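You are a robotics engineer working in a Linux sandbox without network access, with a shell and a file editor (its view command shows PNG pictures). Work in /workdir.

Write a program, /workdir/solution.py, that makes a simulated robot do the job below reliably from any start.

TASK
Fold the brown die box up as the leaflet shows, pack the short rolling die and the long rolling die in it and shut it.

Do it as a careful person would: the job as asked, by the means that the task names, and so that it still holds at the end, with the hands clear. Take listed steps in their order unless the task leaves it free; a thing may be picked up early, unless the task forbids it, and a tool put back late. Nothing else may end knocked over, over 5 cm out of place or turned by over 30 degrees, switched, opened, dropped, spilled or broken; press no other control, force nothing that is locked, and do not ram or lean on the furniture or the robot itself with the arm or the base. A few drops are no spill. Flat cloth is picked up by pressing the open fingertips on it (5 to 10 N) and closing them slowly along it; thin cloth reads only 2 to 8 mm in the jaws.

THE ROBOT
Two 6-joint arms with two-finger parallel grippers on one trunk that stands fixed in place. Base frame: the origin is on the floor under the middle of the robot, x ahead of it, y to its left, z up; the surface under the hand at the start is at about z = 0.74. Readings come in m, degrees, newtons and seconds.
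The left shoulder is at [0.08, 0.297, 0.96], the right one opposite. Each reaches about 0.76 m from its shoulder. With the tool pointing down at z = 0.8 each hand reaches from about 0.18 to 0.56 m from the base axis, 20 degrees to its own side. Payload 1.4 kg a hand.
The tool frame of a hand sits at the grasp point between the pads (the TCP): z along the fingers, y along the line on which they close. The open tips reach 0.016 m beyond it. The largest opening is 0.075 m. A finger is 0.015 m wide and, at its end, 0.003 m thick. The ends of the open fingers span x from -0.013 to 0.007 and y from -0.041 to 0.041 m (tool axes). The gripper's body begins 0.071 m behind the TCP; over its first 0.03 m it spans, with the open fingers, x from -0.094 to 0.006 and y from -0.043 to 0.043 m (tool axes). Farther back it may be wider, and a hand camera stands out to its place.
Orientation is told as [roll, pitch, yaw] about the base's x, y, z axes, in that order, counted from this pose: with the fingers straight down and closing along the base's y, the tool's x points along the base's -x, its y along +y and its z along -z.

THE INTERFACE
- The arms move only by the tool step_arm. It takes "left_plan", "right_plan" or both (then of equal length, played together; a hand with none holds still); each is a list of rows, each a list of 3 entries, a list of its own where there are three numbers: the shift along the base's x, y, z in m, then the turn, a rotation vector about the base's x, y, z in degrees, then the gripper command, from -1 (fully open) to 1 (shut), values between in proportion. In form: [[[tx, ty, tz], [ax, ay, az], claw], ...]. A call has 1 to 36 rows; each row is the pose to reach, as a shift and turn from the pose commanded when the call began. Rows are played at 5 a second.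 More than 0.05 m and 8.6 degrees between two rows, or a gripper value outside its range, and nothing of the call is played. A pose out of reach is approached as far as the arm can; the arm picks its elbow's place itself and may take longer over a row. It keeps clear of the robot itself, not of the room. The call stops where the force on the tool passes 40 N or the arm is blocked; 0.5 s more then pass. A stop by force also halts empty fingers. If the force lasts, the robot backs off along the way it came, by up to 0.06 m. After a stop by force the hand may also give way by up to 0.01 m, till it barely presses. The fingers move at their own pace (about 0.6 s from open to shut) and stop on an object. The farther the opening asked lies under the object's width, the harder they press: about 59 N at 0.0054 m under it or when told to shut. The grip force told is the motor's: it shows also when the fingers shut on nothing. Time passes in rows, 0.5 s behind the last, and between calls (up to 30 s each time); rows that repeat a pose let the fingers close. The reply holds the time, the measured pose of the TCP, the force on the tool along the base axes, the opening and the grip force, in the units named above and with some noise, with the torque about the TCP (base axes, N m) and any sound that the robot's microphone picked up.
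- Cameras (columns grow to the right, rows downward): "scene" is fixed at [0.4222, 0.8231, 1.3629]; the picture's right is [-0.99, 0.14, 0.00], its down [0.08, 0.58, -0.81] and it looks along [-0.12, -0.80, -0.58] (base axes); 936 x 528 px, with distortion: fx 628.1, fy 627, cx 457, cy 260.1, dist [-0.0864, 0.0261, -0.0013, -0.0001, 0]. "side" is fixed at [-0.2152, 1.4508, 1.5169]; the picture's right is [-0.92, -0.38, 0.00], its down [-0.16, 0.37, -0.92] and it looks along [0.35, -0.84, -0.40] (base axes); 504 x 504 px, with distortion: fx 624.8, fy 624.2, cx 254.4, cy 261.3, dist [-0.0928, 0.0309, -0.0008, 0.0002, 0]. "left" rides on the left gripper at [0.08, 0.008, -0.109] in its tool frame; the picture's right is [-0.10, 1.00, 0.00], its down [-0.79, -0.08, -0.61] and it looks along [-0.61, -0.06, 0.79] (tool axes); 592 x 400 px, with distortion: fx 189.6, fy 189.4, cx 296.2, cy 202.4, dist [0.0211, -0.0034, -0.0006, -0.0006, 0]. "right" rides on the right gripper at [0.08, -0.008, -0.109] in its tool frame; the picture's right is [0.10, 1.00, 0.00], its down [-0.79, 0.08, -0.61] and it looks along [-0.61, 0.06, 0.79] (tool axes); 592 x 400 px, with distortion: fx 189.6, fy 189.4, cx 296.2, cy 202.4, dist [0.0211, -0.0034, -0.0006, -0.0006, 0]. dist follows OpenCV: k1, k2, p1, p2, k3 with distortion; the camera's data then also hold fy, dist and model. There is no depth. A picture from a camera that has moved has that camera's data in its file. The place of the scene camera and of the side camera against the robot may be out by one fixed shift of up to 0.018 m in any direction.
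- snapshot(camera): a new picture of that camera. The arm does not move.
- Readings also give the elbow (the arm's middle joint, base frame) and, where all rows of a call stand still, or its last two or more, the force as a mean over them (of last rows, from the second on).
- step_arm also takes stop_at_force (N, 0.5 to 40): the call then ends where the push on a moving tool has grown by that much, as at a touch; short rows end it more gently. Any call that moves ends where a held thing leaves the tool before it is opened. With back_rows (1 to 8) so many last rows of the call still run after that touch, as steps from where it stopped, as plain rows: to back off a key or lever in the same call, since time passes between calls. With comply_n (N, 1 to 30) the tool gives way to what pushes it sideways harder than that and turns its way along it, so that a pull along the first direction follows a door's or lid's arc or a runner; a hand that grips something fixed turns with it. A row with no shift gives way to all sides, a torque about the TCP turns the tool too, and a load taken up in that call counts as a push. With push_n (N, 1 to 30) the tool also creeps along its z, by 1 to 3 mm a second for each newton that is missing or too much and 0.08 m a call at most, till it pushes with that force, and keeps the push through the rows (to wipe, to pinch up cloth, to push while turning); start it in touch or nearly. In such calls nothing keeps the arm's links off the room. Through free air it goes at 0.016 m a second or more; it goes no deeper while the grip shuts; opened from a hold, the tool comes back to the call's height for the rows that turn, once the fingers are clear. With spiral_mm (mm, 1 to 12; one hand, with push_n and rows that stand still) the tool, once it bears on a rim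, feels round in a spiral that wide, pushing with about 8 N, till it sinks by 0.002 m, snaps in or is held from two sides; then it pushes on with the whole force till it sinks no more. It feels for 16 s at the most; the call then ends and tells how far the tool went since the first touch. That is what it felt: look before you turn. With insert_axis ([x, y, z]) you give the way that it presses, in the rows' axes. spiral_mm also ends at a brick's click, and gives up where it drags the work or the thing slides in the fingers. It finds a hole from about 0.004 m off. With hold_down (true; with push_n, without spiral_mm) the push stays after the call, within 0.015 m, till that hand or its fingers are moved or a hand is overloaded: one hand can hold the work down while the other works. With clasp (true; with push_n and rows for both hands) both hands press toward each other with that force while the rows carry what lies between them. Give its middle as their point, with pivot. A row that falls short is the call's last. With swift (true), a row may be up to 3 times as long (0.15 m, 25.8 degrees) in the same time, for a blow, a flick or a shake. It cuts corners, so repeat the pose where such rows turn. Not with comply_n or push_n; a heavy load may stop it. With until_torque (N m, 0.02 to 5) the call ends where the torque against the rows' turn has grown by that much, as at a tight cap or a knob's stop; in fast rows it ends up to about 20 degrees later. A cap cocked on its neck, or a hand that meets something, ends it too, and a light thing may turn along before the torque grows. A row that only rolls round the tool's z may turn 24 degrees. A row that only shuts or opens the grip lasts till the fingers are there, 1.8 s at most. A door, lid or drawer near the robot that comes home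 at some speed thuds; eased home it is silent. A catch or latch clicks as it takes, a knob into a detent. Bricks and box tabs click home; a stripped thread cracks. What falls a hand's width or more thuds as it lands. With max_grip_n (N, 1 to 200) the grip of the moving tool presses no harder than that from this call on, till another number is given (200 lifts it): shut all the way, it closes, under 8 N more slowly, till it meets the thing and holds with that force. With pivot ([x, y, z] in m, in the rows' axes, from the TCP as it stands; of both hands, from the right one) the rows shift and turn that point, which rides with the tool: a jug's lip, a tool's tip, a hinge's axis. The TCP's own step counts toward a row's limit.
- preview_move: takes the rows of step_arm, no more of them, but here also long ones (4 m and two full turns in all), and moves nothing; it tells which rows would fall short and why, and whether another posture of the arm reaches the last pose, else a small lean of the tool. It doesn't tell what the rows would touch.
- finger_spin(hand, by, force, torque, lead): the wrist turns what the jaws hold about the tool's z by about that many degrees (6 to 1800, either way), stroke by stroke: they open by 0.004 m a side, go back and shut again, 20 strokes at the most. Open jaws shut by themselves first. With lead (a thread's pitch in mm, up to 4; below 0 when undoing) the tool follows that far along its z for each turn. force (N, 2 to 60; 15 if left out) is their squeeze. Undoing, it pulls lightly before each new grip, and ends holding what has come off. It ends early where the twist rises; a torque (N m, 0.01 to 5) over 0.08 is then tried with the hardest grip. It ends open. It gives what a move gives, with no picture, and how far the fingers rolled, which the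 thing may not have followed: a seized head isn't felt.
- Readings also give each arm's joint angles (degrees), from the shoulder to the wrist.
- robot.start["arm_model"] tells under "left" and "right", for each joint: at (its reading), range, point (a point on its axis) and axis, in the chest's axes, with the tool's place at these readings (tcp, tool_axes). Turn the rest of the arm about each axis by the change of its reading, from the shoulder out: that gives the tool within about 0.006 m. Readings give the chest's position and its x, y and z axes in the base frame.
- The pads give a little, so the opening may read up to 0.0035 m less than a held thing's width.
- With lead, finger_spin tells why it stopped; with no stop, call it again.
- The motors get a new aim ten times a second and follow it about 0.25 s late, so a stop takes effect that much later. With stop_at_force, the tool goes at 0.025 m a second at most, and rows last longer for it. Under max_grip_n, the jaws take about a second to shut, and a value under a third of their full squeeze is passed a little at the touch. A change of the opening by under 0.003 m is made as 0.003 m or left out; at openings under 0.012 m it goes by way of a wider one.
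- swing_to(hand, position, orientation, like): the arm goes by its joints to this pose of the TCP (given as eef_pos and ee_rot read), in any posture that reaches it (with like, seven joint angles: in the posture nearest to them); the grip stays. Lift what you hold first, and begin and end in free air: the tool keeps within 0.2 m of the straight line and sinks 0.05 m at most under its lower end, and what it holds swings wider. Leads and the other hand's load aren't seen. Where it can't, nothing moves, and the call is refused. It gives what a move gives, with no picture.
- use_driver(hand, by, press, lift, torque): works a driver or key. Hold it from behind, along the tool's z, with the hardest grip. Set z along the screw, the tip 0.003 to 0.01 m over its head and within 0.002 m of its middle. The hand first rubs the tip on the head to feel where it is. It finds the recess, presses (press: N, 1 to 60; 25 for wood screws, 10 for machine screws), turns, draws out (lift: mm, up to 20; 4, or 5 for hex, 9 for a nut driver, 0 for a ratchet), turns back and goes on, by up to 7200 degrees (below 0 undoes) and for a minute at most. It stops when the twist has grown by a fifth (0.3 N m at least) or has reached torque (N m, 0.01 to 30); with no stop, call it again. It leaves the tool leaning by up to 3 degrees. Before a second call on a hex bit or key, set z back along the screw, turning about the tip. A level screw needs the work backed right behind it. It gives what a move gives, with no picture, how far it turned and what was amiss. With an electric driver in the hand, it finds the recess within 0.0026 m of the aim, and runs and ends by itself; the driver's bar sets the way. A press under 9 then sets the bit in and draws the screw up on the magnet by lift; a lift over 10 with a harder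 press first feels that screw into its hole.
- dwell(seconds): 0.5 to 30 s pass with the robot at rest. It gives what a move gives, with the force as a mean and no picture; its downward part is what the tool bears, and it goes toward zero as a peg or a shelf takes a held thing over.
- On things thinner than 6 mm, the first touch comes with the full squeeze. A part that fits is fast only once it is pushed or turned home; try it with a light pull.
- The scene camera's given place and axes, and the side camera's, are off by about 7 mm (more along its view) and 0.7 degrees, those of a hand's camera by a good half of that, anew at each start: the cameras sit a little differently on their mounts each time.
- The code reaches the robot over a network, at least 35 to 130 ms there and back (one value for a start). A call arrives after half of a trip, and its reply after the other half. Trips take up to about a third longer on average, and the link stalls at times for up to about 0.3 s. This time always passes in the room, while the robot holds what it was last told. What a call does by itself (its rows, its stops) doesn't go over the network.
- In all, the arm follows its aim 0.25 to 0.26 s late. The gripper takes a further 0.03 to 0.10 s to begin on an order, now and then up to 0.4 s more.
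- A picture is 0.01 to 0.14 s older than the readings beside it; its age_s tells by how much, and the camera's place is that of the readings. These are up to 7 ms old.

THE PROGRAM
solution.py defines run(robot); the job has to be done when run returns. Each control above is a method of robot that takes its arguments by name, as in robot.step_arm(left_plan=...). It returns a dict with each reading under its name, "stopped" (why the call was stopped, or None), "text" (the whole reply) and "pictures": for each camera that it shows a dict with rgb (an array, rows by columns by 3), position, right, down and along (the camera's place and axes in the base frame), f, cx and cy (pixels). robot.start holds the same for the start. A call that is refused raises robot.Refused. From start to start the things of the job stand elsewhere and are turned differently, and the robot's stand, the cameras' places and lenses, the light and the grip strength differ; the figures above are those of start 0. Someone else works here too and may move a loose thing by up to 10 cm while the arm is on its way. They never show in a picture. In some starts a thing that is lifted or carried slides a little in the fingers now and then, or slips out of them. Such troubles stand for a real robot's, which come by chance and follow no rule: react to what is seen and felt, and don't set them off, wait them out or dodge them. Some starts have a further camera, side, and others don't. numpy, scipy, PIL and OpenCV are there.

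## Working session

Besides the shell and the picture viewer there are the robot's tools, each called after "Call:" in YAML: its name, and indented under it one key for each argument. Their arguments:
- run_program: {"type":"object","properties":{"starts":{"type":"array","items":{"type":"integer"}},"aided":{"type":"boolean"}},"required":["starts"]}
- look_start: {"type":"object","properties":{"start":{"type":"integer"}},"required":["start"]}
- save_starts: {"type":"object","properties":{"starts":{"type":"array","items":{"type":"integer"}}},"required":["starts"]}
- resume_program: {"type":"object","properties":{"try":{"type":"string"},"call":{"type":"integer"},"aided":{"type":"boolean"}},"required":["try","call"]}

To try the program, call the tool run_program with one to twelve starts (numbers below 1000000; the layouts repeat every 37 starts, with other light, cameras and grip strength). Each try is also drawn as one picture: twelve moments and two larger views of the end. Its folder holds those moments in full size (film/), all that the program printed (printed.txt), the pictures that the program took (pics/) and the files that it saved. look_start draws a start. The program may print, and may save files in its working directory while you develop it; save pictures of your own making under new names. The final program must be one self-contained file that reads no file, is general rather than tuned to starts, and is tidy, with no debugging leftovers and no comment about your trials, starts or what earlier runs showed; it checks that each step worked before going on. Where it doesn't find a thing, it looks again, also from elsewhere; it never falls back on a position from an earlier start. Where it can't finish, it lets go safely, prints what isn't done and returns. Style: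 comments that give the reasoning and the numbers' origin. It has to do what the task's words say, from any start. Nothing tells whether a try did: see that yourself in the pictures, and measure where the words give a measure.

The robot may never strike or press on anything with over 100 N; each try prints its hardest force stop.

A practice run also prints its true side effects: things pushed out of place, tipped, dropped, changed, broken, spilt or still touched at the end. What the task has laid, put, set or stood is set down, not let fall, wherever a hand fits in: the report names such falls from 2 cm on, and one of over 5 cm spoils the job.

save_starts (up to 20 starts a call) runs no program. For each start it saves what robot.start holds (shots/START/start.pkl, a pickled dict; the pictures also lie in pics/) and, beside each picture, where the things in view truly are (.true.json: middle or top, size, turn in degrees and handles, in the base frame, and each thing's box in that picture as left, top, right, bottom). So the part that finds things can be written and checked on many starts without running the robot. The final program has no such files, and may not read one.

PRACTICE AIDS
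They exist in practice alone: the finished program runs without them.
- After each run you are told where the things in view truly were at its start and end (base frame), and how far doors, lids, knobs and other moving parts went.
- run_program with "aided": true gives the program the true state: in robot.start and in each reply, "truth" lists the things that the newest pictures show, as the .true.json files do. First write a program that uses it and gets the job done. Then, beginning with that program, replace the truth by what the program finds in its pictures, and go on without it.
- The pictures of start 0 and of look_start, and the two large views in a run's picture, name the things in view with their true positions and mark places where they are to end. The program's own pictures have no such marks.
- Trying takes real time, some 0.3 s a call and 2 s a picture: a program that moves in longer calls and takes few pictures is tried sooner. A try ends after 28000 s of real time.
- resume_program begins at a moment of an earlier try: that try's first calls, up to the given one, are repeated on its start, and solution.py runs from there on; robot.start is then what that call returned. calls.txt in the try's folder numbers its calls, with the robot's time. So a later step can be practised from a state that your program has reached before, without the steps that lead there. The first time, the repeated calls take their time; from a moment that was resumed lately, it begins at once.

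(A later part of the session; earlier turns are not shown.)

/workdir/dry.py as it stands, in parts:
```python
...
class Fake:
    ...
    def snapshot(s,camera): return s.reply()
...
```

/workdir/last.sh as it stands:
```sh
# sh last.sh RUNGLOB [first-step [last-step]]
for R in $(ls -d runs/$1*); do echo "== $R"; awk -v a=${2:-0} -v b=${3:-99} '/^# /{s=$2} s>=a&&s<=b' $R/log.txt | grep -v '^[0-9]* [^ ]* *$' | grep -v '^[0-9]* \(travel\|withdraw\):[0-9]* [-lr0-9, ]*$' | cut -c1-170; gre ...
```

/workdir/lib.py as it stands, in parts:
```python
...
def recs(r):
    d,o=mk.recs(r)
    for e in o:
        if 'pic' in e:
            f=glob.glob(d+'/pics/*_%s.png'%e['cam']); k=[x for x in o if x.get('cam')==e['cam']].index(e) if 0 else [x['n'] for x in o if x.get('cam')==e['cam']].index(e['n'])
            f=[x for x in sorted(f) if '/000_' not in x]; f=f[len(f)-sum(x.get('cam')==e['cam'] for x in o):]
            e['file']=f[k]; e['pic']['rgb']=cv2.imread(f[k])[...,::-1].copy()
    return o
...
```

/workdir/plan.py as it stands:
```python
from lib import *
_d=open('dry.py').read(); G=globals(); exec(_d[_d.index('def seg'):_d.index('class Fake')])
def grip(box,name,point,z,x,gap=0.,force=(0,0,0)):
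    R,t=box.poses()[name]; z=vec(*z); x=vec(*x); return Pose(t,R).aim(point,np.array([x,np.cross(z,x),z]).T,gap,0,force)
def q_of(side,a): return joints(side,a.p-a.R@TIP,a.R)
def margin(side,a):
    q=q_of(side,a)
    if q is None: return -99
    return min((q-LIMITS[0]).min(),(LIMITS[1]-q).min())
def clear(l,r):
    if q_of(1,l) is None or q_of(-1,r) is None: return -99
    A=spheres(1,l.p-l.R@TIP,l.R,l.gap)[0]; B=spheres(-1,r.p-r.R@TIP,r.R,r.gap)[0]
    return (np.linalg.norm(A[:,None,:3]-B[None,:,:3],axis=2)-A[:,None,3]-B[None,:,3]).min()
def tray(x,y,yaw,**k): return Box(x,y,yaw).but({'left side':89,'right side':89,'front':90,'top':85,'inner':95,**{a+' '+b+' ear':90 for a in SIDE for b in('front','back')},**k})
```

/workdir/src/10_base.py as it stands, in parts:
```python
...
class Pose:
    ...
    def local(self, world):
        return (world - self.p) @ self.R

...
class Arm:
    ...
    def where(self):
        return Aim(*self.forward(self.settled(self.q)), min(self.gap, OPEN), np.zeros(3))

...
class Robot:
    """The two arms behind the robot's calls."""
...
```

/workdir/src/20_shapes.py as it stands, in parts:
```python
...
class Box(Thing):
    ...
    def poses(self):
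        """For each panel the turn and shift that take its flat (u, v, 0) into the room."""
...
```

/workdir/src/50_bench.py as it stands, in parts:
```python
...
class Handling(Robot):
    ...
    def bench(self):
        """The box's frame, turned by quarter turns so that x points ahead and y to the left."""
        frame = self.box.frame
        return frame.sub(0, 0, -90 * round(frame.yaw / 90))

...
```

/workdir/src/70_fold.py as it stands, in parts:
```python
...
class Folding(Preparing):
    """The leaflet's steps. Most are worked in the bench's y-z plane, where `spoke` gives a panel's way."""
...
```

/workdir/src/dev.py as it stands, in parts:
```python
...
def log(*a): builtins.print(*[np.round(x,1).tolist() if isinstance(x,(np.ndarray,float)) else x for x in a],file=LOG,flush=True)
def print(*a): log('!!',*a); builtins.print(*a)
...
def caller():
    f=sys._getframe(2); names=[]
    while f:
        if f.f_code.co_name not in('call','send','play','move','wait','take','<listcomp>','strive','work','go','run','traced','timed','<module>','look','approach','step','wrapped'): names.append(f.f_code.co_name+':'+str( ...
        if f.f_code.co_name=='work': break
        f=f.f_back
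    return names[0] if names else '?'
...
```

Call:
run_program:
  starts: [0,13,18,9]
  aided: true

```text
start 0: the program ran to its end; ended at 273 s after 124 calls; force stops 0; side effects: none; picture: runs/040_start0/film.png
truly, at the start (base frame, m): brown die box middle [0.365, 0.113, 0.741], turned -54.0 degrees; short rolling die middle [0.38, 0.362, 0.748], turned 167.0 degrees; brown die box inside top [0.366, 0.114, 0.743], turned -54.0 degrees; long rolling die middle [0.387, -0.211, 0.748], turned 27.0 degrees; brown die box inner wall middle [0.249, 0.029, 0.741], turned to -0.0 degrees (shut 90.0, open 0.0); brown die box right front ear middle [0.358, -0.019, 0.741], turned to -0.0 degrees (shut 90.0, open 0.0); brown die box wall top middle [0.273, 0.047, 0.741], turned to -0.0 degrees (shut 90.0, open 0.0); brown die box left side middle [0.305, 0.197, 0.741], turned to -0.0 degrees (shut 90.0, open 0.0); brown die box left back ear middle [0.372, 0.245, 0.741], turned to 0.0 degrees (shut 90.0, open 0.0); brown die box front wall middle [0.297, 0.064, 0.741], turned to -0.0 degrees (shut 90.0, open 0.0); brown die box left front ear middle [0.238, 0.148, 0.741], turned to -0.0 degrees (shut 90.0, open 0.0); brown die box left lid wing middle [0.445, 0.283, 0.741], turned to 0.0 degrees (shut 90.0, open 0.0); brown die box right side middle [0.425, 0.029, 0.741], turned to -0.0 degrees (shut 90.0, open 0.0); brown die box back wall middle [0.432, 0.162, 0.741], turned to -0.0 degrees (shut 90.0, open 0.0); brown die box lid middle [0.496, 0.207, 0.741], turned to -0.0 degrees (shut 90.0, open 0.0); brown die box right back ear middle [0.492, 0.078, 0.741], turned to 0.0 degrees (shut 90.0, open 0.0)
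truly, at the end (base frame, m): brown die box middle [0.395, 0.041, 0.742], turned -82.0 degrees; short rolling die middle [0.341, 0.432, 0.748], turned -180.0 degrees; brown die box inside top [0.397, 0.041, 0.743], turned -82.0 degrees; long rolling die middle [0.339, -0.419, 0.748], turned 0.0 degrees; brown die box left side middle [0.382, 0.143, 0.742], turned to 0.0 degrees (shut 90.0, open 0.0); brown die box right side middle [0.409, -0.062, 0.741], turned to -0.0 degrees (shut 90.0, open 0.0); brown die box right front ear middle [0.327, -0.072, 0.742], turned to 0.2 degrees (shut 90.0, open 0.0); brown die box left back ear middle [0.464, 0.154, 0.742], turned to 0.1 degrees (shut 90.0, open 0.0); brown die box left front ear middle [0.3, 0.132, 0.742], turned to 0.2 degrees (shut 90.0, open 0.0); brown die box right back ear middle [0.491, -0.051, 0.742], turned to 0.3 degrees (shut 90.0, open 0.0); brown die box front wall middle [0.313, 0.03, 0.742], turned to 0.1 degrees (shut 90.0, open 0.0); brown die box back wall middle [0.478, 0.052, 0.742], turned to 0.0 degrees (shut 90.0, open 0.0); brown die box wall top middle [0.283, 0.026, 0.742], turned to 0.0 degrees (shut 90.0, open 0.0); brown die box inner wall middle [0.254, 0.022, 0.742], turned to 0.0 degrees (shut 90.0, open 0.0); brown die box left lid wing middle [0.546, 0.152, 0.742], turned to 0.1 degrees (shut 90.0, open 0.0); brown die box lid middle [0.555, 0.062, 0.742], turned to -0.0 degrees (shut 90.0, open 0.0)
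truly, parts that move: brown die box inner wall turns from 90 (shut) to 0 (open) degrees: -0 at the start, -0 to -0 on the way, 0 at the end; brown die box right front ear turns from 90 (shut) to 0 (open) degrees: -0 at the start, -0 to 0.2 on the way, 0.2 at the end; brown die box wall top turns from 90 (shut) to 0 (open) degrees: -0 at the start, -0 to -0 on the way, 0 at the end; brown die box left side turns from 90 (shut) to 0 (open) degrees: -0 at the start, -0 to -0 on the way, 0 at the end; brown die box left back ear turns from 90 (shut) to 0 (open) degrees: 0 at the start, 0 to 0.1 on the way, 0.1 at the end; brown die box front wall turns from 90 (shut) to 0 (open) degrees: -0 at the start, -0 to 0.1 on the way, 0.1 at the end; brown die box left front ear turns from 90 (shut) to 0 (open) degrees: -0 at the start, -0 to 0.2 on the way, 0.2 at the end; brown die box left lid wing turns from 90 (shut) to 0 (open) degrees: 0 at the start, 0 to 0.1 on the way, 0.1 at the end
Could not lay the blank straight: the blank does not follow the fingertips.
Could not lay the blank straight: the blank does not follow the fingertips.

start 13: the program ran to its end; ended at 390 s after 181 calls; force stops 0; side effects: die box is still touched; picture: runs/040_start13/film.png
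truly, at the start (base frame, m): brown die box middle [0.464, 0.046, 0.741], turned 87.0 degrees; short rolling die middle [0.33, 0.235, 0.748], turned -157.0 degrees; brown die box inside top [0.462, 0.046, 0.743], turned 87.0 degrees; long rolling die middle [0.48, -0.147, 0.748], turned -144.0 degrees; brown die box right lid wing middle [0.306, 0.146, 0.741], turned to 0.0 degrees (shut 90.0, open 0.0); brown die box lid middle [0.303, 0.056, 0.741], turned to -0.0 degrees (shut 90.0, open 0.0); brown die box right back ear middle [0.388, 0.154, 0.741], turned to 0.0 degrees (shut 90.0, open 0.0); brown die box lid flap middle [0.23, 0.06, 0.741], turned to -0.0 degrees (shut 90.0, open 0.0); brown die box back wall middle [0.381, 0.051, 0.741], turned to -0.0 degrees (shut 90.0, open 0.0); brown die box right side middle [0.47, 0.149, 0.741], turned to -0.0 degrees (shut 90.0, open 0.0); brown die box left lid wing middle [0.295, -0.035, 0.741], turned to 0.0 degrees (shut 90.0, open 0.0); brown die box left back ear middle [0.375, -0.052, 0.741], turned to 0.0 degrees (shut 90.0, open 0.0); brown die box left side middle [0.458, -0.057, 0.741], turned to -0.0 degrees (shut 90.0, open 0.0); brown die box right front ear middle [0.552, 0.144, 0.741], turned to -0.0 degrees (shut 90.0, open 0.0); brown die box front wall middle [0.547, 0.041, 0.741], turned to -0.0 degrees (shut 90.0, open 0.0); brown die box wall top middle [0.577, 0.039, 0.741], turned to -0.0 degrees (shut 90.0, open 0.0)
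truly, at the end (base frame, m): brown die box middle [0.391, -0.005, 0.741], turned 0.0 degrees; short rolling die middle [0.345, 0.43, 0.748], turned 179.0 degrees; brown die box inside top [0.391, -0.004, 0.743], turned 0.0 degrees; long rolling die middle [0.341, -0.416, 0.748], turned 180.0 degrees; brown die box back wall middle [0.391, 0.078, 0.742], turned to 0.5 degrees (shut 90.0, open 0.0); brown die box left side middle [0.311, -0.005, 0.768], turned to 82.2 degrees (shut 90.0, open 0.0); brown die box left back ear middle [0.31, 0.077, 0.768], turned to -1.1 degrees (shut 90.0, open 0.0); brown die box right side middle [0.471, -0.006, 0.768], turned to 81.7 degrees (shut 90.0, open 0.0); brown die box right back ear middle [0.472, 0.077, 0.768], turned to -0.8 degrees (shut 90.0, open 0.0); brown die box right front ear middle [0.442, -0.06, 0.772], turned to 88.3 degrees (shut 90.0, open 0.0); brown die box front wall middle [0.39, -0.089, 0.742], turned to -0.1 degrees (shut 90.0, open 0.0); brown die box left front ear middle [0.312, -0.088, 0.768], turned to 2.5 degrees (shut 90.0, open 0.0); brown die box wall top middle [0.39, -0.119, 0.742], turned to 0.7 degrees (shut 90.0, open 0.0); brown die box lid middle [0.391, 0.156, 0.742], turned to -0.2 degrees (shut 90.0, open 0.0); brown die box inner wall middle [0.39, -0.148, 0.742], turned to 0.1 degrees (shut 90.0, open 0.0); brown die box left lid wing middle [0.3, 0.159, 0.742], turned to 0.0 degrees (shut 90.0, open 0.0)
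truly, parts that move: brown die box right lid wing turns from 90 (shut) to 0 (open) degrees: 0 at the start, 0 to 0.1 on the way, 0.1 at the end; brown die box lid turns from 90 (shut) to 0 (open) degrees: -0 at the start, -0.2 to -0 on the way, -0.2 at the end; brown die box right back ear turns from 90 (shut) to 0 (open) degrees: 0 at the start, -9.3 to 0.1 on the way, -0.8 at the end; brown die box lid flap turns from 90 (shut) to 0 (open) degrees: -0 at the start, -0 to -0 on the way, -0 at the end; brown die box back wall turns from 90 (shut) to 0 (open) degrees: -0 at the start, -0.5 to 0.5 on the way, 0.5 at the end; brown die box right side turns from 90 (shut) to 0 (open) degrees: -0 at the start, -0 to 139.2 on the way, 81.7 at the end; brown die box left lid wing turns from 90 (shut) to 0 (open) degrees: 0 at the start, 0 to 0 on the way, 0 at the end; brown die box left back ear turns from 90 (shut) to 0 (open) degrees: 0 at the start, -9.7 to 0.2 on the way, -1.1 at the end
Could not fold up the first side: the right side has not come off the table.
Could not fold up the second side: the left side has not come off the table.

start 18: the program ran to its end; ended at 263 s after 113 calls; force stops 0; side effects: none; picture: runs/040_start18/film.png
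truly, at the start (base frame, m): brown die box middle [0.457, -0.092, 0.741], turned 22.0 degrees; short rolling die middle [0.527, 0.174, 0.748], turned -86.0 degrees; brown die box inside top [0.456, -0.091, 0.743], turned 22.0 degrees; long rolling die middle [0.488, -0.364, 0.748], turned -68.0 degrees; brown die box lid flap middle [0.369, 0.125, 0.741], turned to -0.0 degrees (shut 90.0, open 0.0); brown die box left front ear middle [0.393, -0.208, 0.741], turned to -0.0 degrees (shut 90.0, open 0.0); brown die box lid middle [0.396, 0.057, 0.741], turned to -0.0 degrees (shut 90.0, open 0.0); brown die box right lid wing middle [0.479, 0.094, 0.741], turned to 0.0 degrees (shut 90.0, open 0.0)
truly, at the end (base frame, m): brown die box middle [0.392, 0.039, 0.742], turned 83.0 degrees; short rolling die middle [0.344, 0.434, 0.748], turned 1.0 degrees; brown die box inside top [0.391, 0.039, 0.743], turned 83.0 degrees; long rolling die middle [0.488, -0.364, 0.748], turned -68.0 degrees; brown die box left side middle [0.379, -0.063, 0.742], turned to 0.0 degrees (shut 90.0, open 0.0); brown die box right side middle [0.406, 0.141, 0.742], turned to 0.0 degrees (shut 90.0, open 0.0); brown die box left front ear middle [0.461, -0.074, 0.742], turned to 0.1 degrees (shut 90.0, open 0.0); brown die box right back ear middle [0.324, 0.152, 0.742], turned to 0.2 degrees (shut 90.0, open 0.0); brown die box right front ear middle [0.488, 0.13, 0.742], turned to 0.1 degrees (shut 90.0, open 0.0); brown die box left back ear middle [0.297, -0.053, 0.742], turned to 0.5 degrees (shut 90.0, open 0.0); brown die box back wall middle [0.31, 0.05, 0.742], turned to 0.0 degrees (shut 90.0, open 0.0); brown die box front wall middle [0.475, 0.028, 0.742], turned to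 0.0 degrees (shut 90.0, open 0.0); brown die box wall top middle [0.505, 0.024, 0.742], turned to 0.0 degrees (shut 90.0, open 0.0); brown die box right lid wing middle [0.242, 0.15, 0.741], turned to 0.1 degrees (shut 90.0, open 0.0); brown die box inner wall middle [0.534, 0.02, 0.742], turned to 0.0 degrees (shut 90.0, open 0.0); brown die box lid middle [0.232, 0.06, 0.741], turned to -0.2 degrees (shut 90.0, open 0.0)
truly, parts that move: brown die box lid flap turns from 90 (shut) to 0 (open) degrees: -0 at the start, -0 to -0 on the way, -0 at the end; brown die box left front ear turns from 90 (shut) to 0 (open) degrees: -0 at the start, -0 to 0.1 on the way, 0.1 at the end; brown die box lid turns from 90 (shut) to 0 (open) degrees: -0 at the start, -0.2 to 0.1 on the way, -0.2 at the end; brown die box right lid wing turns from 90 (shut) to 0 (open) degrees: 0 at the start, 0 to 0.1 on the way, 0.1 at the end; brown die box left side turns from 90 (shut) to 0 (open) degrees: -0 at the start, -0 to 0.3 on the way, 0 at the end; brown die box inner wall turns from 90 (shut) to 0 (open) degrees: -0 at the start, -0 to -0 on the way, 0 at the end; brown die box wall top turns from 90 (shut) to 0 (open) degrees: -0 at the start, -0 to -0 on the way, 0 at the end; brown die box front wall turns from 90 (shut) to 0 (open) degrees: -0 at the start, -0 to -0 on the way, 0 at the end
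Could not lay the blank straight: the blank does not follow the fingertips.
Could not lay the blank straight: the blank does not follow the fingertips.

start 9: the program ran to its end; ended at 468 s after 203 calls; force stops 0; side effects: die box is still touched; picture: runs/040_start9/film.png
truly, at the start (base frame, m): brown die box middle [0.496, 0.068, 0.741], turned -57.0 degrees; short rolling die middle [0.251, 0.085, 0.748], turned -126.0 degrees; brown die box inside top [0.497, 0.069, 0.743], turned -57.0 degrees; long rolling die middle [0.301, -0.196, 0.748], turned 107.0 degrees; brown die box left front ear middle [0.37, 0.109, 0.741], turned to -0.0 degrees (shut 90.0, open 0.0); brown die box left side middle [0.439, 0.154, 0.741], turned to -0.0 degrees (shut 90.0, open 0.0); brown die box wall top middle [0.401, 0.006, 0.741], turned to -0.0 degrees (shut 90.0, open 0.0); brown die box inner wall middle [0.377, -0.01, 0.741], turned to -0.0 degrees (shut 90.0, open 0.0); brown die box front wall middle [0.426, 0.022, 0.741], turned to -0.0 degrees (shut 90.0, open 0.0); brown die box left back ear middle [0.508, 0.2, 0.741], turned to 0.0 degrees (shut 90.0, open 0.0); brown die box right front ear middle [0.484, -0.063, 0.741], turned to -0.0 degrees (shut 90.0, open 0.0); brown die box back wall middle [0.565, 0.114, 0.741], turned to -0.0 degrees (shut 90.0, open 0.0); brown die box right side middle [0.553, -0.018, 0.741], turned to -0.0 degrees (shut 90.0, open 0.0); brown die box left lid wing middle [0.583, 0.234, 0.741], turned to 0.0 degrees (shut 90.0, open 0.0); brown die box right back ear middle [0.621, 0.028, 0.741], turned to 0.0 degrees (shut 90.0, open 0.0); brown die box lid middle [0.631, 0.157, 0.741], turned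 to -0.0 degrees (shut 90.0, open 0.0)
truly, at the end (base frame, m): brown die box middle [0.389, 0.004, 0.741], turned 0.0 degrees; short rolling die middle [0.339, 0.437, 0.748], turned 0.0 degrees; brown die box inside top [0.389, 0.005, 0.743], turned 0.0 degrees; long rolling die middle [0.335, -0.414, 0.748], turned -1.0 degrees; brown die box back wall middle [0.389, 0.087, 0.742], turned to 0.3 degrees (shut 90.0, open 0.0); brown die box left side middle [0.309, 0.004, 0.768], turned to 81.9 degrees (shut 90.0, open 0.0); brown die box left back ear middle [0.309, 0.087, 0.768], turned to -1.0 degrees (shut 90.0, open 0.0); brown die box right side middle [0.47, 0.003, 0.768], turned to 81.4 degrees (shut 90.0, open 0.0); brown die box right front ear middle [0.44, -0.05, 0.772], turned to 89.0 degrees (shut 90.0, open 0.0); brown die box front wall middle [0.389, -0.08, 0.742], turned to -0.0 degrees (shut 90.0, open 0.0); brown die box right back ear middle [0.471, 0.086, 0.767], turned to -1.2 degrees (shut 90.0, open 0.0); brown die box left front ear middle [0.309, -0.079, 0.768], turned to 0.7 degrees (shut 90.0, open 0.0); brown die box wall top middle [0.389, -0.11, 0.742], turned to 0.5 degrees (shut 90.0, open 0.0); brown die box lid middle [0.39, 0.165, 0.742], turned to -0.1 degrees (shut 90.0, open 0.0); brown die box inner wall middle [0.388, -0.139, 0.742], turned to 0.0 degrees (shut 90.0, open 0.0); brown die box left lid wing middle [0.299, 0.168, 0.742], turned to 0.2 degrees (shut 90.0, open 0.0)
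truly, parts that move: brown die box left front ear turns from 90 (shut) to 0 (open) degrees: -0 at the start, -9 to 1.4 on the way, 0.7 at the end; brown die box left side turns from 90 (shut) to 0 (open) degrees: -0 at the start, -0 to 139 on the way, 81.9 at the end; brown die box wall top turns from 90 (shut) to 0 (open) degrees: -0 at the start, -0 to 0.5 on the way, 0.5 at the end; brown die box inner wall turns from 90 (shut) to 0 (open) degrees: -0 at the start, -0 to -0 on the way, 0 at the end; brown die box front wall turns from 90 (shut) to 0 (open) degrees: -0 at the start, -0.1 to 0.2 on the way, -0 at the end; brown die box left back ear turns from 90 (shut) to 0 (open) degrees: 0 at the start, -8.9 to 0.3 on the way, -1 at the end; brown die box right front ear turns from 90 (shut) to 0 (open) degrees: -0 at the start, -11.8 to 151.6 on the way, 89 at the end; brown die box back wall turns from 90 (shut) to 0 (open) degrees: -0 at the start, -0 to 0.4 on the way, 0.3 at the end
Could not lay the blank straight: the blank does not follow the fingertips.
Could not lay the blank straight: the blank does not follow the fingertips.
```

```bash
cd /workdir; sh last.sh 040_start0 0 3 | head -32; sh last.sh 040_start13 3; sh last.sh 040_start9 4 5
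```

```text
== runs/040_start0
# 0 find the blank and the dies t=0
1 travel:2 @=365,113,0,36,0 short=380,362,0,-13,0 long=387,-211,0,27,0
   survey 181/0.95 166/0.92 180/0.86 171/0.85 200/0.93 209/0.89 195/0.95 x+3 3 3
   dies short +1,+1 +0 L61 long  +5,+4 +0 L77 place [395.0, 40.0] 0
# 1 move the short die aside t=32
   die short +0,+4 +0 L61
23 clamp:3 l-3,0,-4 g27.7 
24 pick:20 g27.7 short=383,361,32,-13,0
25 travel:2 l-3,0,-5 g27.7 short=342,434,24,0,0
26 lay:3 l-2,-2,-4 g27.7 short=341,432,0,0,0
27 lay:4 l-2,-2,-4 g28.1 
# 2 move the long die aside t=51
   die long  +2,+1 +0 L77
34 clamp:3 g27.7 
35 pick:20 g27.7 long=390,-209,30,28,1
36 travel:2 r-4,0,-6 g27.7 long=339,-421,22,0,1
37 lay:3 g27.7 long=339,-419,0,0,1
38 lay:4 g28.1 
# 3 lay the blank straight t=71
   look 512 0.98  l[0,-3,1] r[1,2,2]
46 straighten:19 @=394,49,0,15,0
   look 571 0.96  l[1,-3,1]
53 straighten:19 @=394,43,1,10,0
   look 573 0.95 y+3 l[1,-3,1] r[0,2,2]
   look 572 0.95 y+3 l[1,-3,1]
!! Could not lay the blank straight: the blank does not follow the fingertips.
# 3 lay the blank straight t=146
   look 564 0.95 y+3 l[1,-3,1]
   look 569 0.95  l[1,-3,1]
82 straighten:19 @=395,41,1,9,0
   look 565 0.94 x-3 y+3 l[1,-3,1]
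== runs/040_start13
# 3 lay the blank straight t=75
   look 512 0.99 x-6 l[0,-2,1] r[1,3,1]
46 straighten:19 @=414,39,0,178,0
   look 435 1.00 x-5 l[0,-3,2] r[0,3,1]
   survey 179/0.98 128/0.93 171/1.00 138/0.93 181/1.00 131/0.96 175/1.00 134/0.99 125/1.00 y+3 7 6
# 4 fold up the first side t=132
   look 454 0.98 y+4
77 press:1 r0,3,5 
79 fold_side:24 r0,3,4 
80 fold_side:26 l-5,-37,3 Rs=6
82 fold_side:29 r0,3,5 
   look 359 0.96 y+8 r[0,0,-4]
!! Could not fold up the first side: the right side has not come off the table.
# 4 fold up the first side t=172
   look 451 0.98 y+4
96 press:1 r1,1,4 
98 fold_side:24 r1,3,5 
99 fold_side:26 l-3,-23,1 Rs=78
101 fold_side:29 r0,2,4 Rs=36
   look 313 0.90 y+8 r[1,-1,-4]
106 fold_side:35 l-1,0,7 Rs=138 Rf=-6 Rb=-6
107 fold_side:38 Rf=-9 Rb=-9
108 fold_side:39 Rs=82 Rf=-1 Rb=-1
   look 467 1.00 y+4
# 5 fold up the second side t=222
   look 461 0.99 y+3 l[0,0,-2]
117 press:1 l-1,-2,5 
119 fold_side:24 l-2,-3,5 
120 fold_side:26 r4,39,8 Ls=9
122 fold_side:29 l-2,-2,5 
   look 383 0.99  l[-1,-1,-6]
!! Could not fold up the second side: the left side has not come off the table.
# 5 fold up the second side t=259
   look 471 0.99 
136 press:1 l-1,-1,6 
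138 fold_side:24 l0,-1,6 r-4,-1,0 Ls=7
139 fold_side:26 r1,25,6 Ls=82
141 fold_side:29 l-1,-1,6 Ls=36
   look 354 0.99  l[-1,-1,-6]
146 fold_side:35 r1,0,7 Ls=139 Lf=-7 Lb=-7
147 fold_side:38 Lf=-10 Lb=-10
148 fold_side:39 Ls=82 Lf=-1 Lb=-1
   look 452 0.99 y+3
# 6 fold in the front ears t=309
   look 294 0.98 y+5
157 clamp:3 g2.1 @=415,42,0,178,0
158 carry:3 g2.1 @=390,-5,1,89,0
   look 348 0.92 y+3
   look 401 0.91 y+3 l[1,-1,-2]
166 press:1 l-5,-3,2 
   look 303 0.92  r[0,0,2]
171 fold_ear:13 Rf=152
173 fold_ear:15 g48.3 Rf=88
174 travel:2 r-3,-1,-4 g48.3 
175 fold_ear:13 r-20,-10,-11 Ls=100 Lf=13
177 fold_ear:15 Ls=82 Lf=2
   look 312 0.92  r[0,0,2]
!! STOP a front ear is not folded in
== runs/040_start9
# 4 fold up the first side t=283
   look 540 0.96 
136 press:1 r-1,2,8 
138 fold_side:24 l-5,3,-1 r-2,0,8 
139 fold_side:26 l-5,-2,3 Ls=53
141 fold_side:29 r-2,2,7 Ls=28
   look 382 0.92  r[1,0,-6]
146 fold_side:35 l-3,-1,5 Ls=138 Lf=-6 Lb=-6
147 fold_side:38 Lf=-9 Lb=-9
148 fold_side:39 Ls=82 Lf=-1 Lb=-1
   look 548 0.97 
# 5 fold up the second side t=335
   look 532 0.96 
159 fold_side:24 r-6,-5,1 
160 fold_side:26 r-6,-6,-2 Rs=42
162 fold_side:29 Rs=21
   look 409 0.98 x+3 y-4 l[-1,-1,-4]
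167 fold_side:35 r-5,-2,7 Rs=140 Rf=-8 Rb=-8
168 fold_side:38 Rf=-12 Rb=-12
169 fold_side:39 Rs=83 Rf=-1 Rb=-1
   look 507 0.99 
```

```bash
cd /workdir; sh last.sh 040_start9 6; grep -h "ear\|e-back" runs/024*/log.txt | head; python3 - <<'E'
from lib import *
R=recs('040_start9')
for e in R[-16:]:
    r=e['r']
    if 'right_eef_pos' in r: print(e['n'],e['tag'],np.round(np.array(r['right_eef_pos'])*1000),r['right_ee_rot'],r['right_finger_gap'],r['right_wrist_force'],r['right_joint angles'])
E
ls runs/040_start9/film runs/040_start9/pics | tail -22 | tr '\n' ' '
```

```text
== runs/040_start9
# 6 fold in the front ears t=385
   look 277 0.98 y-4
178 clamp:3 g2.2 
179 carry:3 g1.9 @=389,4,1,90,0
180 release:7 r-1,-1,-4 
   look 248 0.97 x+3
   look 376 0.91 y-4
188 press:1 l-1,-3,4 
   look 292 0.91 
193 fold_ear:13 Rf=151
195 fold_ear:15 Rs=81 Rf=89
197 fold_ear:13 r-17,-7,-9 Ls=104 Lf=1
199 fold_ear:15 Ls=82
   look 296 0.89 
!! STOP a front ear is not folded in
86 ear r-1,0,1 Rs=83 Rf=148
88 e-back r0,-2,-1 Rs=82 Rf=87
90 ear r-2,-2,-3 Ls=83 Lf=148
92 e-back r0,1,1 Ls=80 Lf=87
188 press:1 [ 280. -361.  959.] [-1.9, 3.8, -23.7] 0.0749 [3.2, -0.8, 0.9] [-16.0, 3.9, 0.0, 106.0, 74.1, 91.4, 7.7]
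189 travel:2 [ 390. -104.  867.] [6.5, -26.3, 84.2] 0.0749 [-3.7, -2.7, 0.1] [25.0, 25.8, 0.0, 98.9, 47.2, 64.1, -58.9]
192 travel:2 [ 516. -106.  815.] [16.7, -35.8, 76.8] 0.0499 [-1.3, 0.7, 1.4] [14.6, 62.9, 0.0, 49.2, 67.5, 51.0, -67.6]
193 fold_ear:13 [461. -42. 774.] [14.7, -34.8, 77.8] 0.0192 [-6.2, -4.7, 1.9] [24.3, 54.2, 0.0, 75.5, 41.4, 53.4, -55.2]
194 fold_ear:14 [461. -42. 774.] [14.7, -34.9, 77.8] 0.0194 [-4.8, -2.3, 1.4] [24.3, 54.2, 0.0, 75.5, 41.4, 53.5, -55.2]
195 fold_ear:15 [473. -92. 822.] [15.7, -36.0, 77.4] 0.0485 [6.9, 1.1, -3.2] [17.7, 49.9, 0.0, 72.0, 54.3, 51.3, -63.5]
196 travel:2 [ 255. -110.  806.] [-1.9, -35.7, 88.1] 0.0485 [1.6, -1.5, 2.6] [34.5, 2.4, 0.0, 150.2, 2.7, 63.3, -47.0]
197 fold_ear:13 [304. -50. 761.] [1.6, -34.7, 86.6] 0.0192 [-1.0, -3.5, 2.7] [38.0, 26.1, 0.0, 132.5, -2.0, 63.6, -43.5]
198 fold_ear:14 [304. -49. 761.] [1.3, -34.6, 86.8] 0.0192 [-2.3, -3.0, 1.1] [38.2, 26.2, 0.0, 132.4, -2.2, 63.8, -43.5]
199 fold_ear:15 [303. -90. 818.] [-2.2, -37.3, 89.0] 0.0485 [-0.5, -0.2, -3.2] [31.5, 9.9, 0.0, 138.1, 7.8, 60.7, -50.3]
200 travel:2 [ 388. -106.  864.] [6.3, -26.0, 83.7] 0.0746 [-4.8, -0.6, -0.6] [24.9, 25.2, 0.0, 100.4, 46.0, 64.5, -58.4]
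204_right.json 204_right.png 205_scene.json 205_scene.png 209_right.json 209_right.png 210_scene.json 210_scene.png 213_left.json 213_left.png 214_scene.json 214_scene.png 218_right.json 218_right.png 219_scene.json 219_scene.png 230_right.json 230_right.png 231_scene.json 231_scene.png 232_scene.json 232_scene.png 
```

```bash
cd /workdir; ls runs/040_start9/film runs/040_start13/film | tr '\n' ' '; grep -n "197\|198" runs/040_start9/calls.txt | cut -c1-200 | head -4; cat mont.py | head -20; cat side.py | head -30
```

```text
runs/040_start13/film: 00_0s.png 01_27s.png 02_59s.png 03_90s.png 04_125s.png 05_147s.png 06_196s.png 07_226s.png 08_284s.png 09_328s.png 10_389s.png 11_390s.png  runs/040_start9/film: 00_0s.png 01_35s.png 02_77s.png 03_108s.png 04_157s.png 05_206s.png 06_247s.png 07_310s.png 08_381s.png 09_404s.png 10_448s.png 11_468s.png 87:87 198.4 s step_arm
197:197 454.3 s step_arm
198:198 460.8 s dwell
import sys,cv2,numpy as np
# usage: mont.py out cols scale file[:x0,y0,x1,y1] ...
out,cols,sc=sys.argv[1],int(sys.argv[2]),float(sys.argv[3]); ims=[]
for a in sys.argv[4:]:
    f,*c=a.split(':'); im=cv2.imread(f)
    if c: x0,y0,x1,y1=map(int,c[0].split(',')); im=im[y0:y1,x0:x1]
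    im=cv2.resize(im,None,fx=sc,fy=sc,interpolation=cv2.INTER_CUBIC if sc>1 else cv2.INTER_AREA)
    cv2.putText(im,f.split('/')[-1][:-4],(4,14),0,.5,(0,255,255),1); ims.append(im)
h=max(i.shape[0] for i in ims);w=max(i.shape[1] for i in ims)
W=np.zeros((h*((len(ims)+cols-1)//cols),w*cols,3),'u1')
for k,i in enumerate(ims): W[k//cols*h:k//cols*h+i.shape[0],k%cols*w:k%cols*w+i.shape[1]]=i
cv2.imwrite(out,W)
"""side view of the hands and the box at given calls of the dry run or of a real run: side.py out call..."""
from plan import *
def view(box,arms,S=2.2,txt=''):
    F=box.frame; im=np.full((int(260*S),int(400*S),3),255,'u1')
    P=lambda w: (np.stack([F.local(w)[...,1*0]+190,255-F.local(w)[...,2]],-1)*S).astype(np.int32)
    for so in box.solids(): cv2.polylines(im,[cv2.convexHull(P(so))],True,(30,90,160),1)
    for a,c in zip(arms,((200,0,0),(0,130,0))):
        if a is None: continue
        g=max(a.gap,0); O=a.p-a.R@TIP
        for f in(-1,1):
            pts=[(x,f*(g/2+t),16-d) for d,x0,T in((0,-10,3),(20,-27,6),(40,-45,11),(60,-66,18),(75,-90,24)) for x in(5,x0) for t in(0,T)]
            cv2.polylines(im,[cv2.convexHull(P(np.array(pts)@a.R.T+O))],True,c,1)
        cv2.polylines(im,[cv2.convexHull(P(np.array([(x,y,z) for x in(-94,6) for y in(-43,43) for z in(-71,-101)])@a.R.T+O))],True,c,1)
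    cv2.putText(im,txt,(5,15),0,.5,(0,0,0)); return im
if __name__=='__main__':
    o=mk.recs(sys.argv[1])[1] if sys.argv[1]!='dry' else None
    ims=[]
    for e in o:
        if str(e['n']) in sys.argv[2:]:
            d=pickle.loads(e['job']); A=[]
            for a in d['arms']:
                arm=Arm.__new__(Arm); arm.__dict__.update(a); A.append(arm.where())
            ims.append(view(truebox(e['th']),A,1.5,'%d %s'%(e['n'],e['tag'])))
    while len(ims)%2: ims.append(ims[0]*0)
    cv2.imwrite('v/a.png',np.vstack([np.hstack(ims[i:i+2]) for i in range(0,len(ims),2)]))
```

```bash
cd /workdir; cat >> src/dev.py <<'E'
SPLIT={}; SNAP={}
_send=Robot.send
def send(s,poses,options):
    tag=caller_of(); n=SPLIT.get(tag,SPLIT.get(tag.split(':')[0],36)); N=len(next(iter(poses.values())))
    for i in range(0,N,n):
        _send(s,{a:r[i:i+n] for a,r in poses.items()},options)
        if n<36:
            log('      at',*[(a.name[0],s.bench.local(a.where().p).round().astype(int).tolist(),round(a.gap)) for a in poses])
            for c in SNAP.get(tag,()): s.link.snapshot(camera=c)
def caller_of(): return caller()
Robot.send=send
E
cat > /tmp/x.py <<'E'
SPLIT['fold_ear:13']=5; SNAP['fold_ear:13']=['right']
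_fe=Folding.fold_ear
def fe(s,arm,far):
    if far<0: _fe(s,arm,far)
Folding.fold_ear=fe
E
python3 mk.py last=6 fails=0 040_start9 6 /tmp/x.py
```

```text
/workdir/runs/040_start9 call 173 fold_side:43 snapshot
```

Call:
resume_program:
  try: "040_start9"
  call: 173
  aided: true

```text
start 9: the program ran to its end; ended at 450 s after 37 calls; force stops 0; side effects: die box is still touched; picture: runs/041_start9/film.png
truly, at the start (base frame, m): brown die box middle [0.496, 0.068, 0.741], turned -57.0 degrees; short rolling die middle [0.251, 0.085, 0.748], turned -126.0 degrees; brown die box inside top [0.497, 0.069, 0.743], turned -57.0 degrees; long rolling die middle [0.301, -0.196, 0.748], turned 107.0 degrees; brown die box left front ear middle [0.37, 0.109, 0.741], turned to -0.0 degrees (shut 90.0, open 0.0); brown die box left side middle [0.439, 0.154, 0.741], turned to -0.0 degrees (shut 90.0, open 0.0); brown die box wall top middle [0.401, 0.006, 0.741], turned to -0.0 degrees (shut 90.0, open 0.0); brown die box inner wall middle [0.377, -0.01, 0.741], turned to -0.0 degrees (shut 90.0, open 0.0); brown die box front wall middle [0.426, 0.022, 0.741], turned to -0.0 degrees (shut 90.0, open 0.0); brown die box left back ear middle [0.508, 0.2, 0.741], turned to 0.0 degrees (shut 90.0, open 0.0); brown die box right front ear middle [0.484, -0.063, 0.741], turned to -0.0 degrees (shut 90.0, open 0.0); brown die box back wall middle [0.565, 0.114, 0.741], turned to -0.0 degrees (shut 90.0, open 0.0); brown die box right side middle [0.553, -0.018, 0.741], turned to -0.0 degrees (shut 90.0, open 0.0); brown die box left lid wing middle [0.583, 0.234, 0.741], turned to 0.0 degrees (shut 90.0, open 0.0); brown die box right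 back ear middle [0.621, 0.028, 0.741], turned to 0.0 degrees (shut 90.0, open 0.0); brown die box lid middle [0.631, 0.157, 0.741], turned to -0.0 degrees (shut 90.0, open 0.0)
truly, at the end (base frame, m): brown die box middle [0.388, 0.005, 0.741], turned 0.0 degrees; short rolling die middle [0.339, 0.437, 0.748], turned 0.0 degrees; brown die box inside top [0.388, 0.006, 0.743], turned 0.0 degrees; long rolling die middle [0.335, -0.414, 0.748], turned -1.0 degrees; brown die box back wall middle [0.388, 0.088, 0.742], turned to 0.4 degrees (shut 90.0, open 0.0); brown die box left side middle [0.308, 0.005, 0.768], turned to 81.9 degrees (shut 90.0, open 0.0); brown die box left back ear middle [0.307, 0.087, 0.768], turned to -1.0 degrees (shut 90.0, open 0.0); brown die box right side middle [0.468, 0.004, 0.768], turned to 82.4 degrees (shut 90.0, open 0.0); brown die box right back ear middle [0.469, 0.087, 0.768], turned to -1.3 degrees (shut 90.0, open 0.0); brown die box front wall middle [0.388, -0.079, 0.742], turned to -0.0 degrees (shut 90.0, open 0.0); brown die box left front ear middle [0.308, -0.078, 0.768], turned to 0.6 degrees (shut 90.0, open 0.0); brown die box wall top middle [0.388, -0.109, 0.742], turned to 0.5 degrees (shut 90.0, open 0.0); brown die box lid middle [0.388, 0.166, 0.742], turned to -0.1 degrees (shut 90.0, open 0.0); brown die box right front ear middle [0.468, -0.078, 0.768], turned to -1.3 degrees (shut 90.0, open 0.0); brown die box inner wall middle [0.388, -0.138, 0.742], turned to -0.0 degrees (shut 90.0, open 0.0); brown die box left lid wing middle [0.297, 0.169, 0.742], turned to 0.1 degrees (shut 90.0, open 0.0)
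truly, parts that move: brown die box left front ear turns from 90 (shut) to 0 (open) degrees: -0 at the start, -9 to 14.6 on the way, 0.6 at the end; brown die box left side turns from 90 (shut) to 0 (open) degrees: -0 at the start, -0 to 139 on the way, 81.9 at the end; brown die box wall top turns from 90 (shut) to 0 (open) degrees: -0 at the start, -0 to 1.3 on the way, 0.5 at the end; brown die box inner wall turns from 90 (shut) to 0 (open) degrees: -0 at the start, -0 to -0 on the way, -0 at the end; brown die box front wall turns from 90 (shut) to 0 (open) degrees: -0 at the start, -0.1 to 0.1 on the way, -0 at the end; brown die box left back ear turns from 90 (shut) to 0 (open) degrees: 0 at the start, -8.9 to 0.3 on the way, -1 at the end; brown die box right front ear turns from 90 (shut) to 0 (open) degrees: -0 at the start, -11.8 to 0.2 on the way, -1.3 at the end; brown die box back wall turns from 90 (shut) to 0 (open) degrees: -0 at the start, -0 to 0.5 on the way, 0.4 at the end
```

```bash
cd /workdir; sh last.sh 041 | tail -22; python3 mont.py v/a.png 3 1.5 $(ls runs/041_start9/pics/*right.png | tail -7 | head -6 | sed 's/$/:130,80,470,300/')
```

```text
   look 277 0.98 y-4
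178 clamp:3 g2.2 
179 carry:3 g1.9 @=387,5,1,90,0
   look 240 0.96 x+4
   look 373 0.91 y-4 l[1,-2,1]
188 press:1 l-2,-3,4 
   look 292 0.90 y-3
193 fold_ear:13 r-60,-68,7 g49.9 
      at ('r', [-132, -96, 37], 50)
195 fold_ear:13 r-45,-68,-8 g49.9 
      at ('r', [-117, -96, 22], 50)
197 fold_ear:13 r-21,-63,-3 g49.9 Ls=98 Lf=15
      at ('r', [-93, -91, 27], 50)
199 fold_ear:13 r-28,-48,-11 g49.9 
      at ('r', [-100, -75, 19], 50)
201 fold_ear:13 r-23,-25,-13 g31.9 Ls=102 Lf=8
      at ('r', [-95, -52, 17], 32)
203 fold_ear:13 r-17,-7,-8 Lf=2
      at ('r', [-89, -34, 22], 19)
206 fold_ear:15 Ls=82
   look 297 0.91 y-3
!! STOP a front ear is not folded in
```

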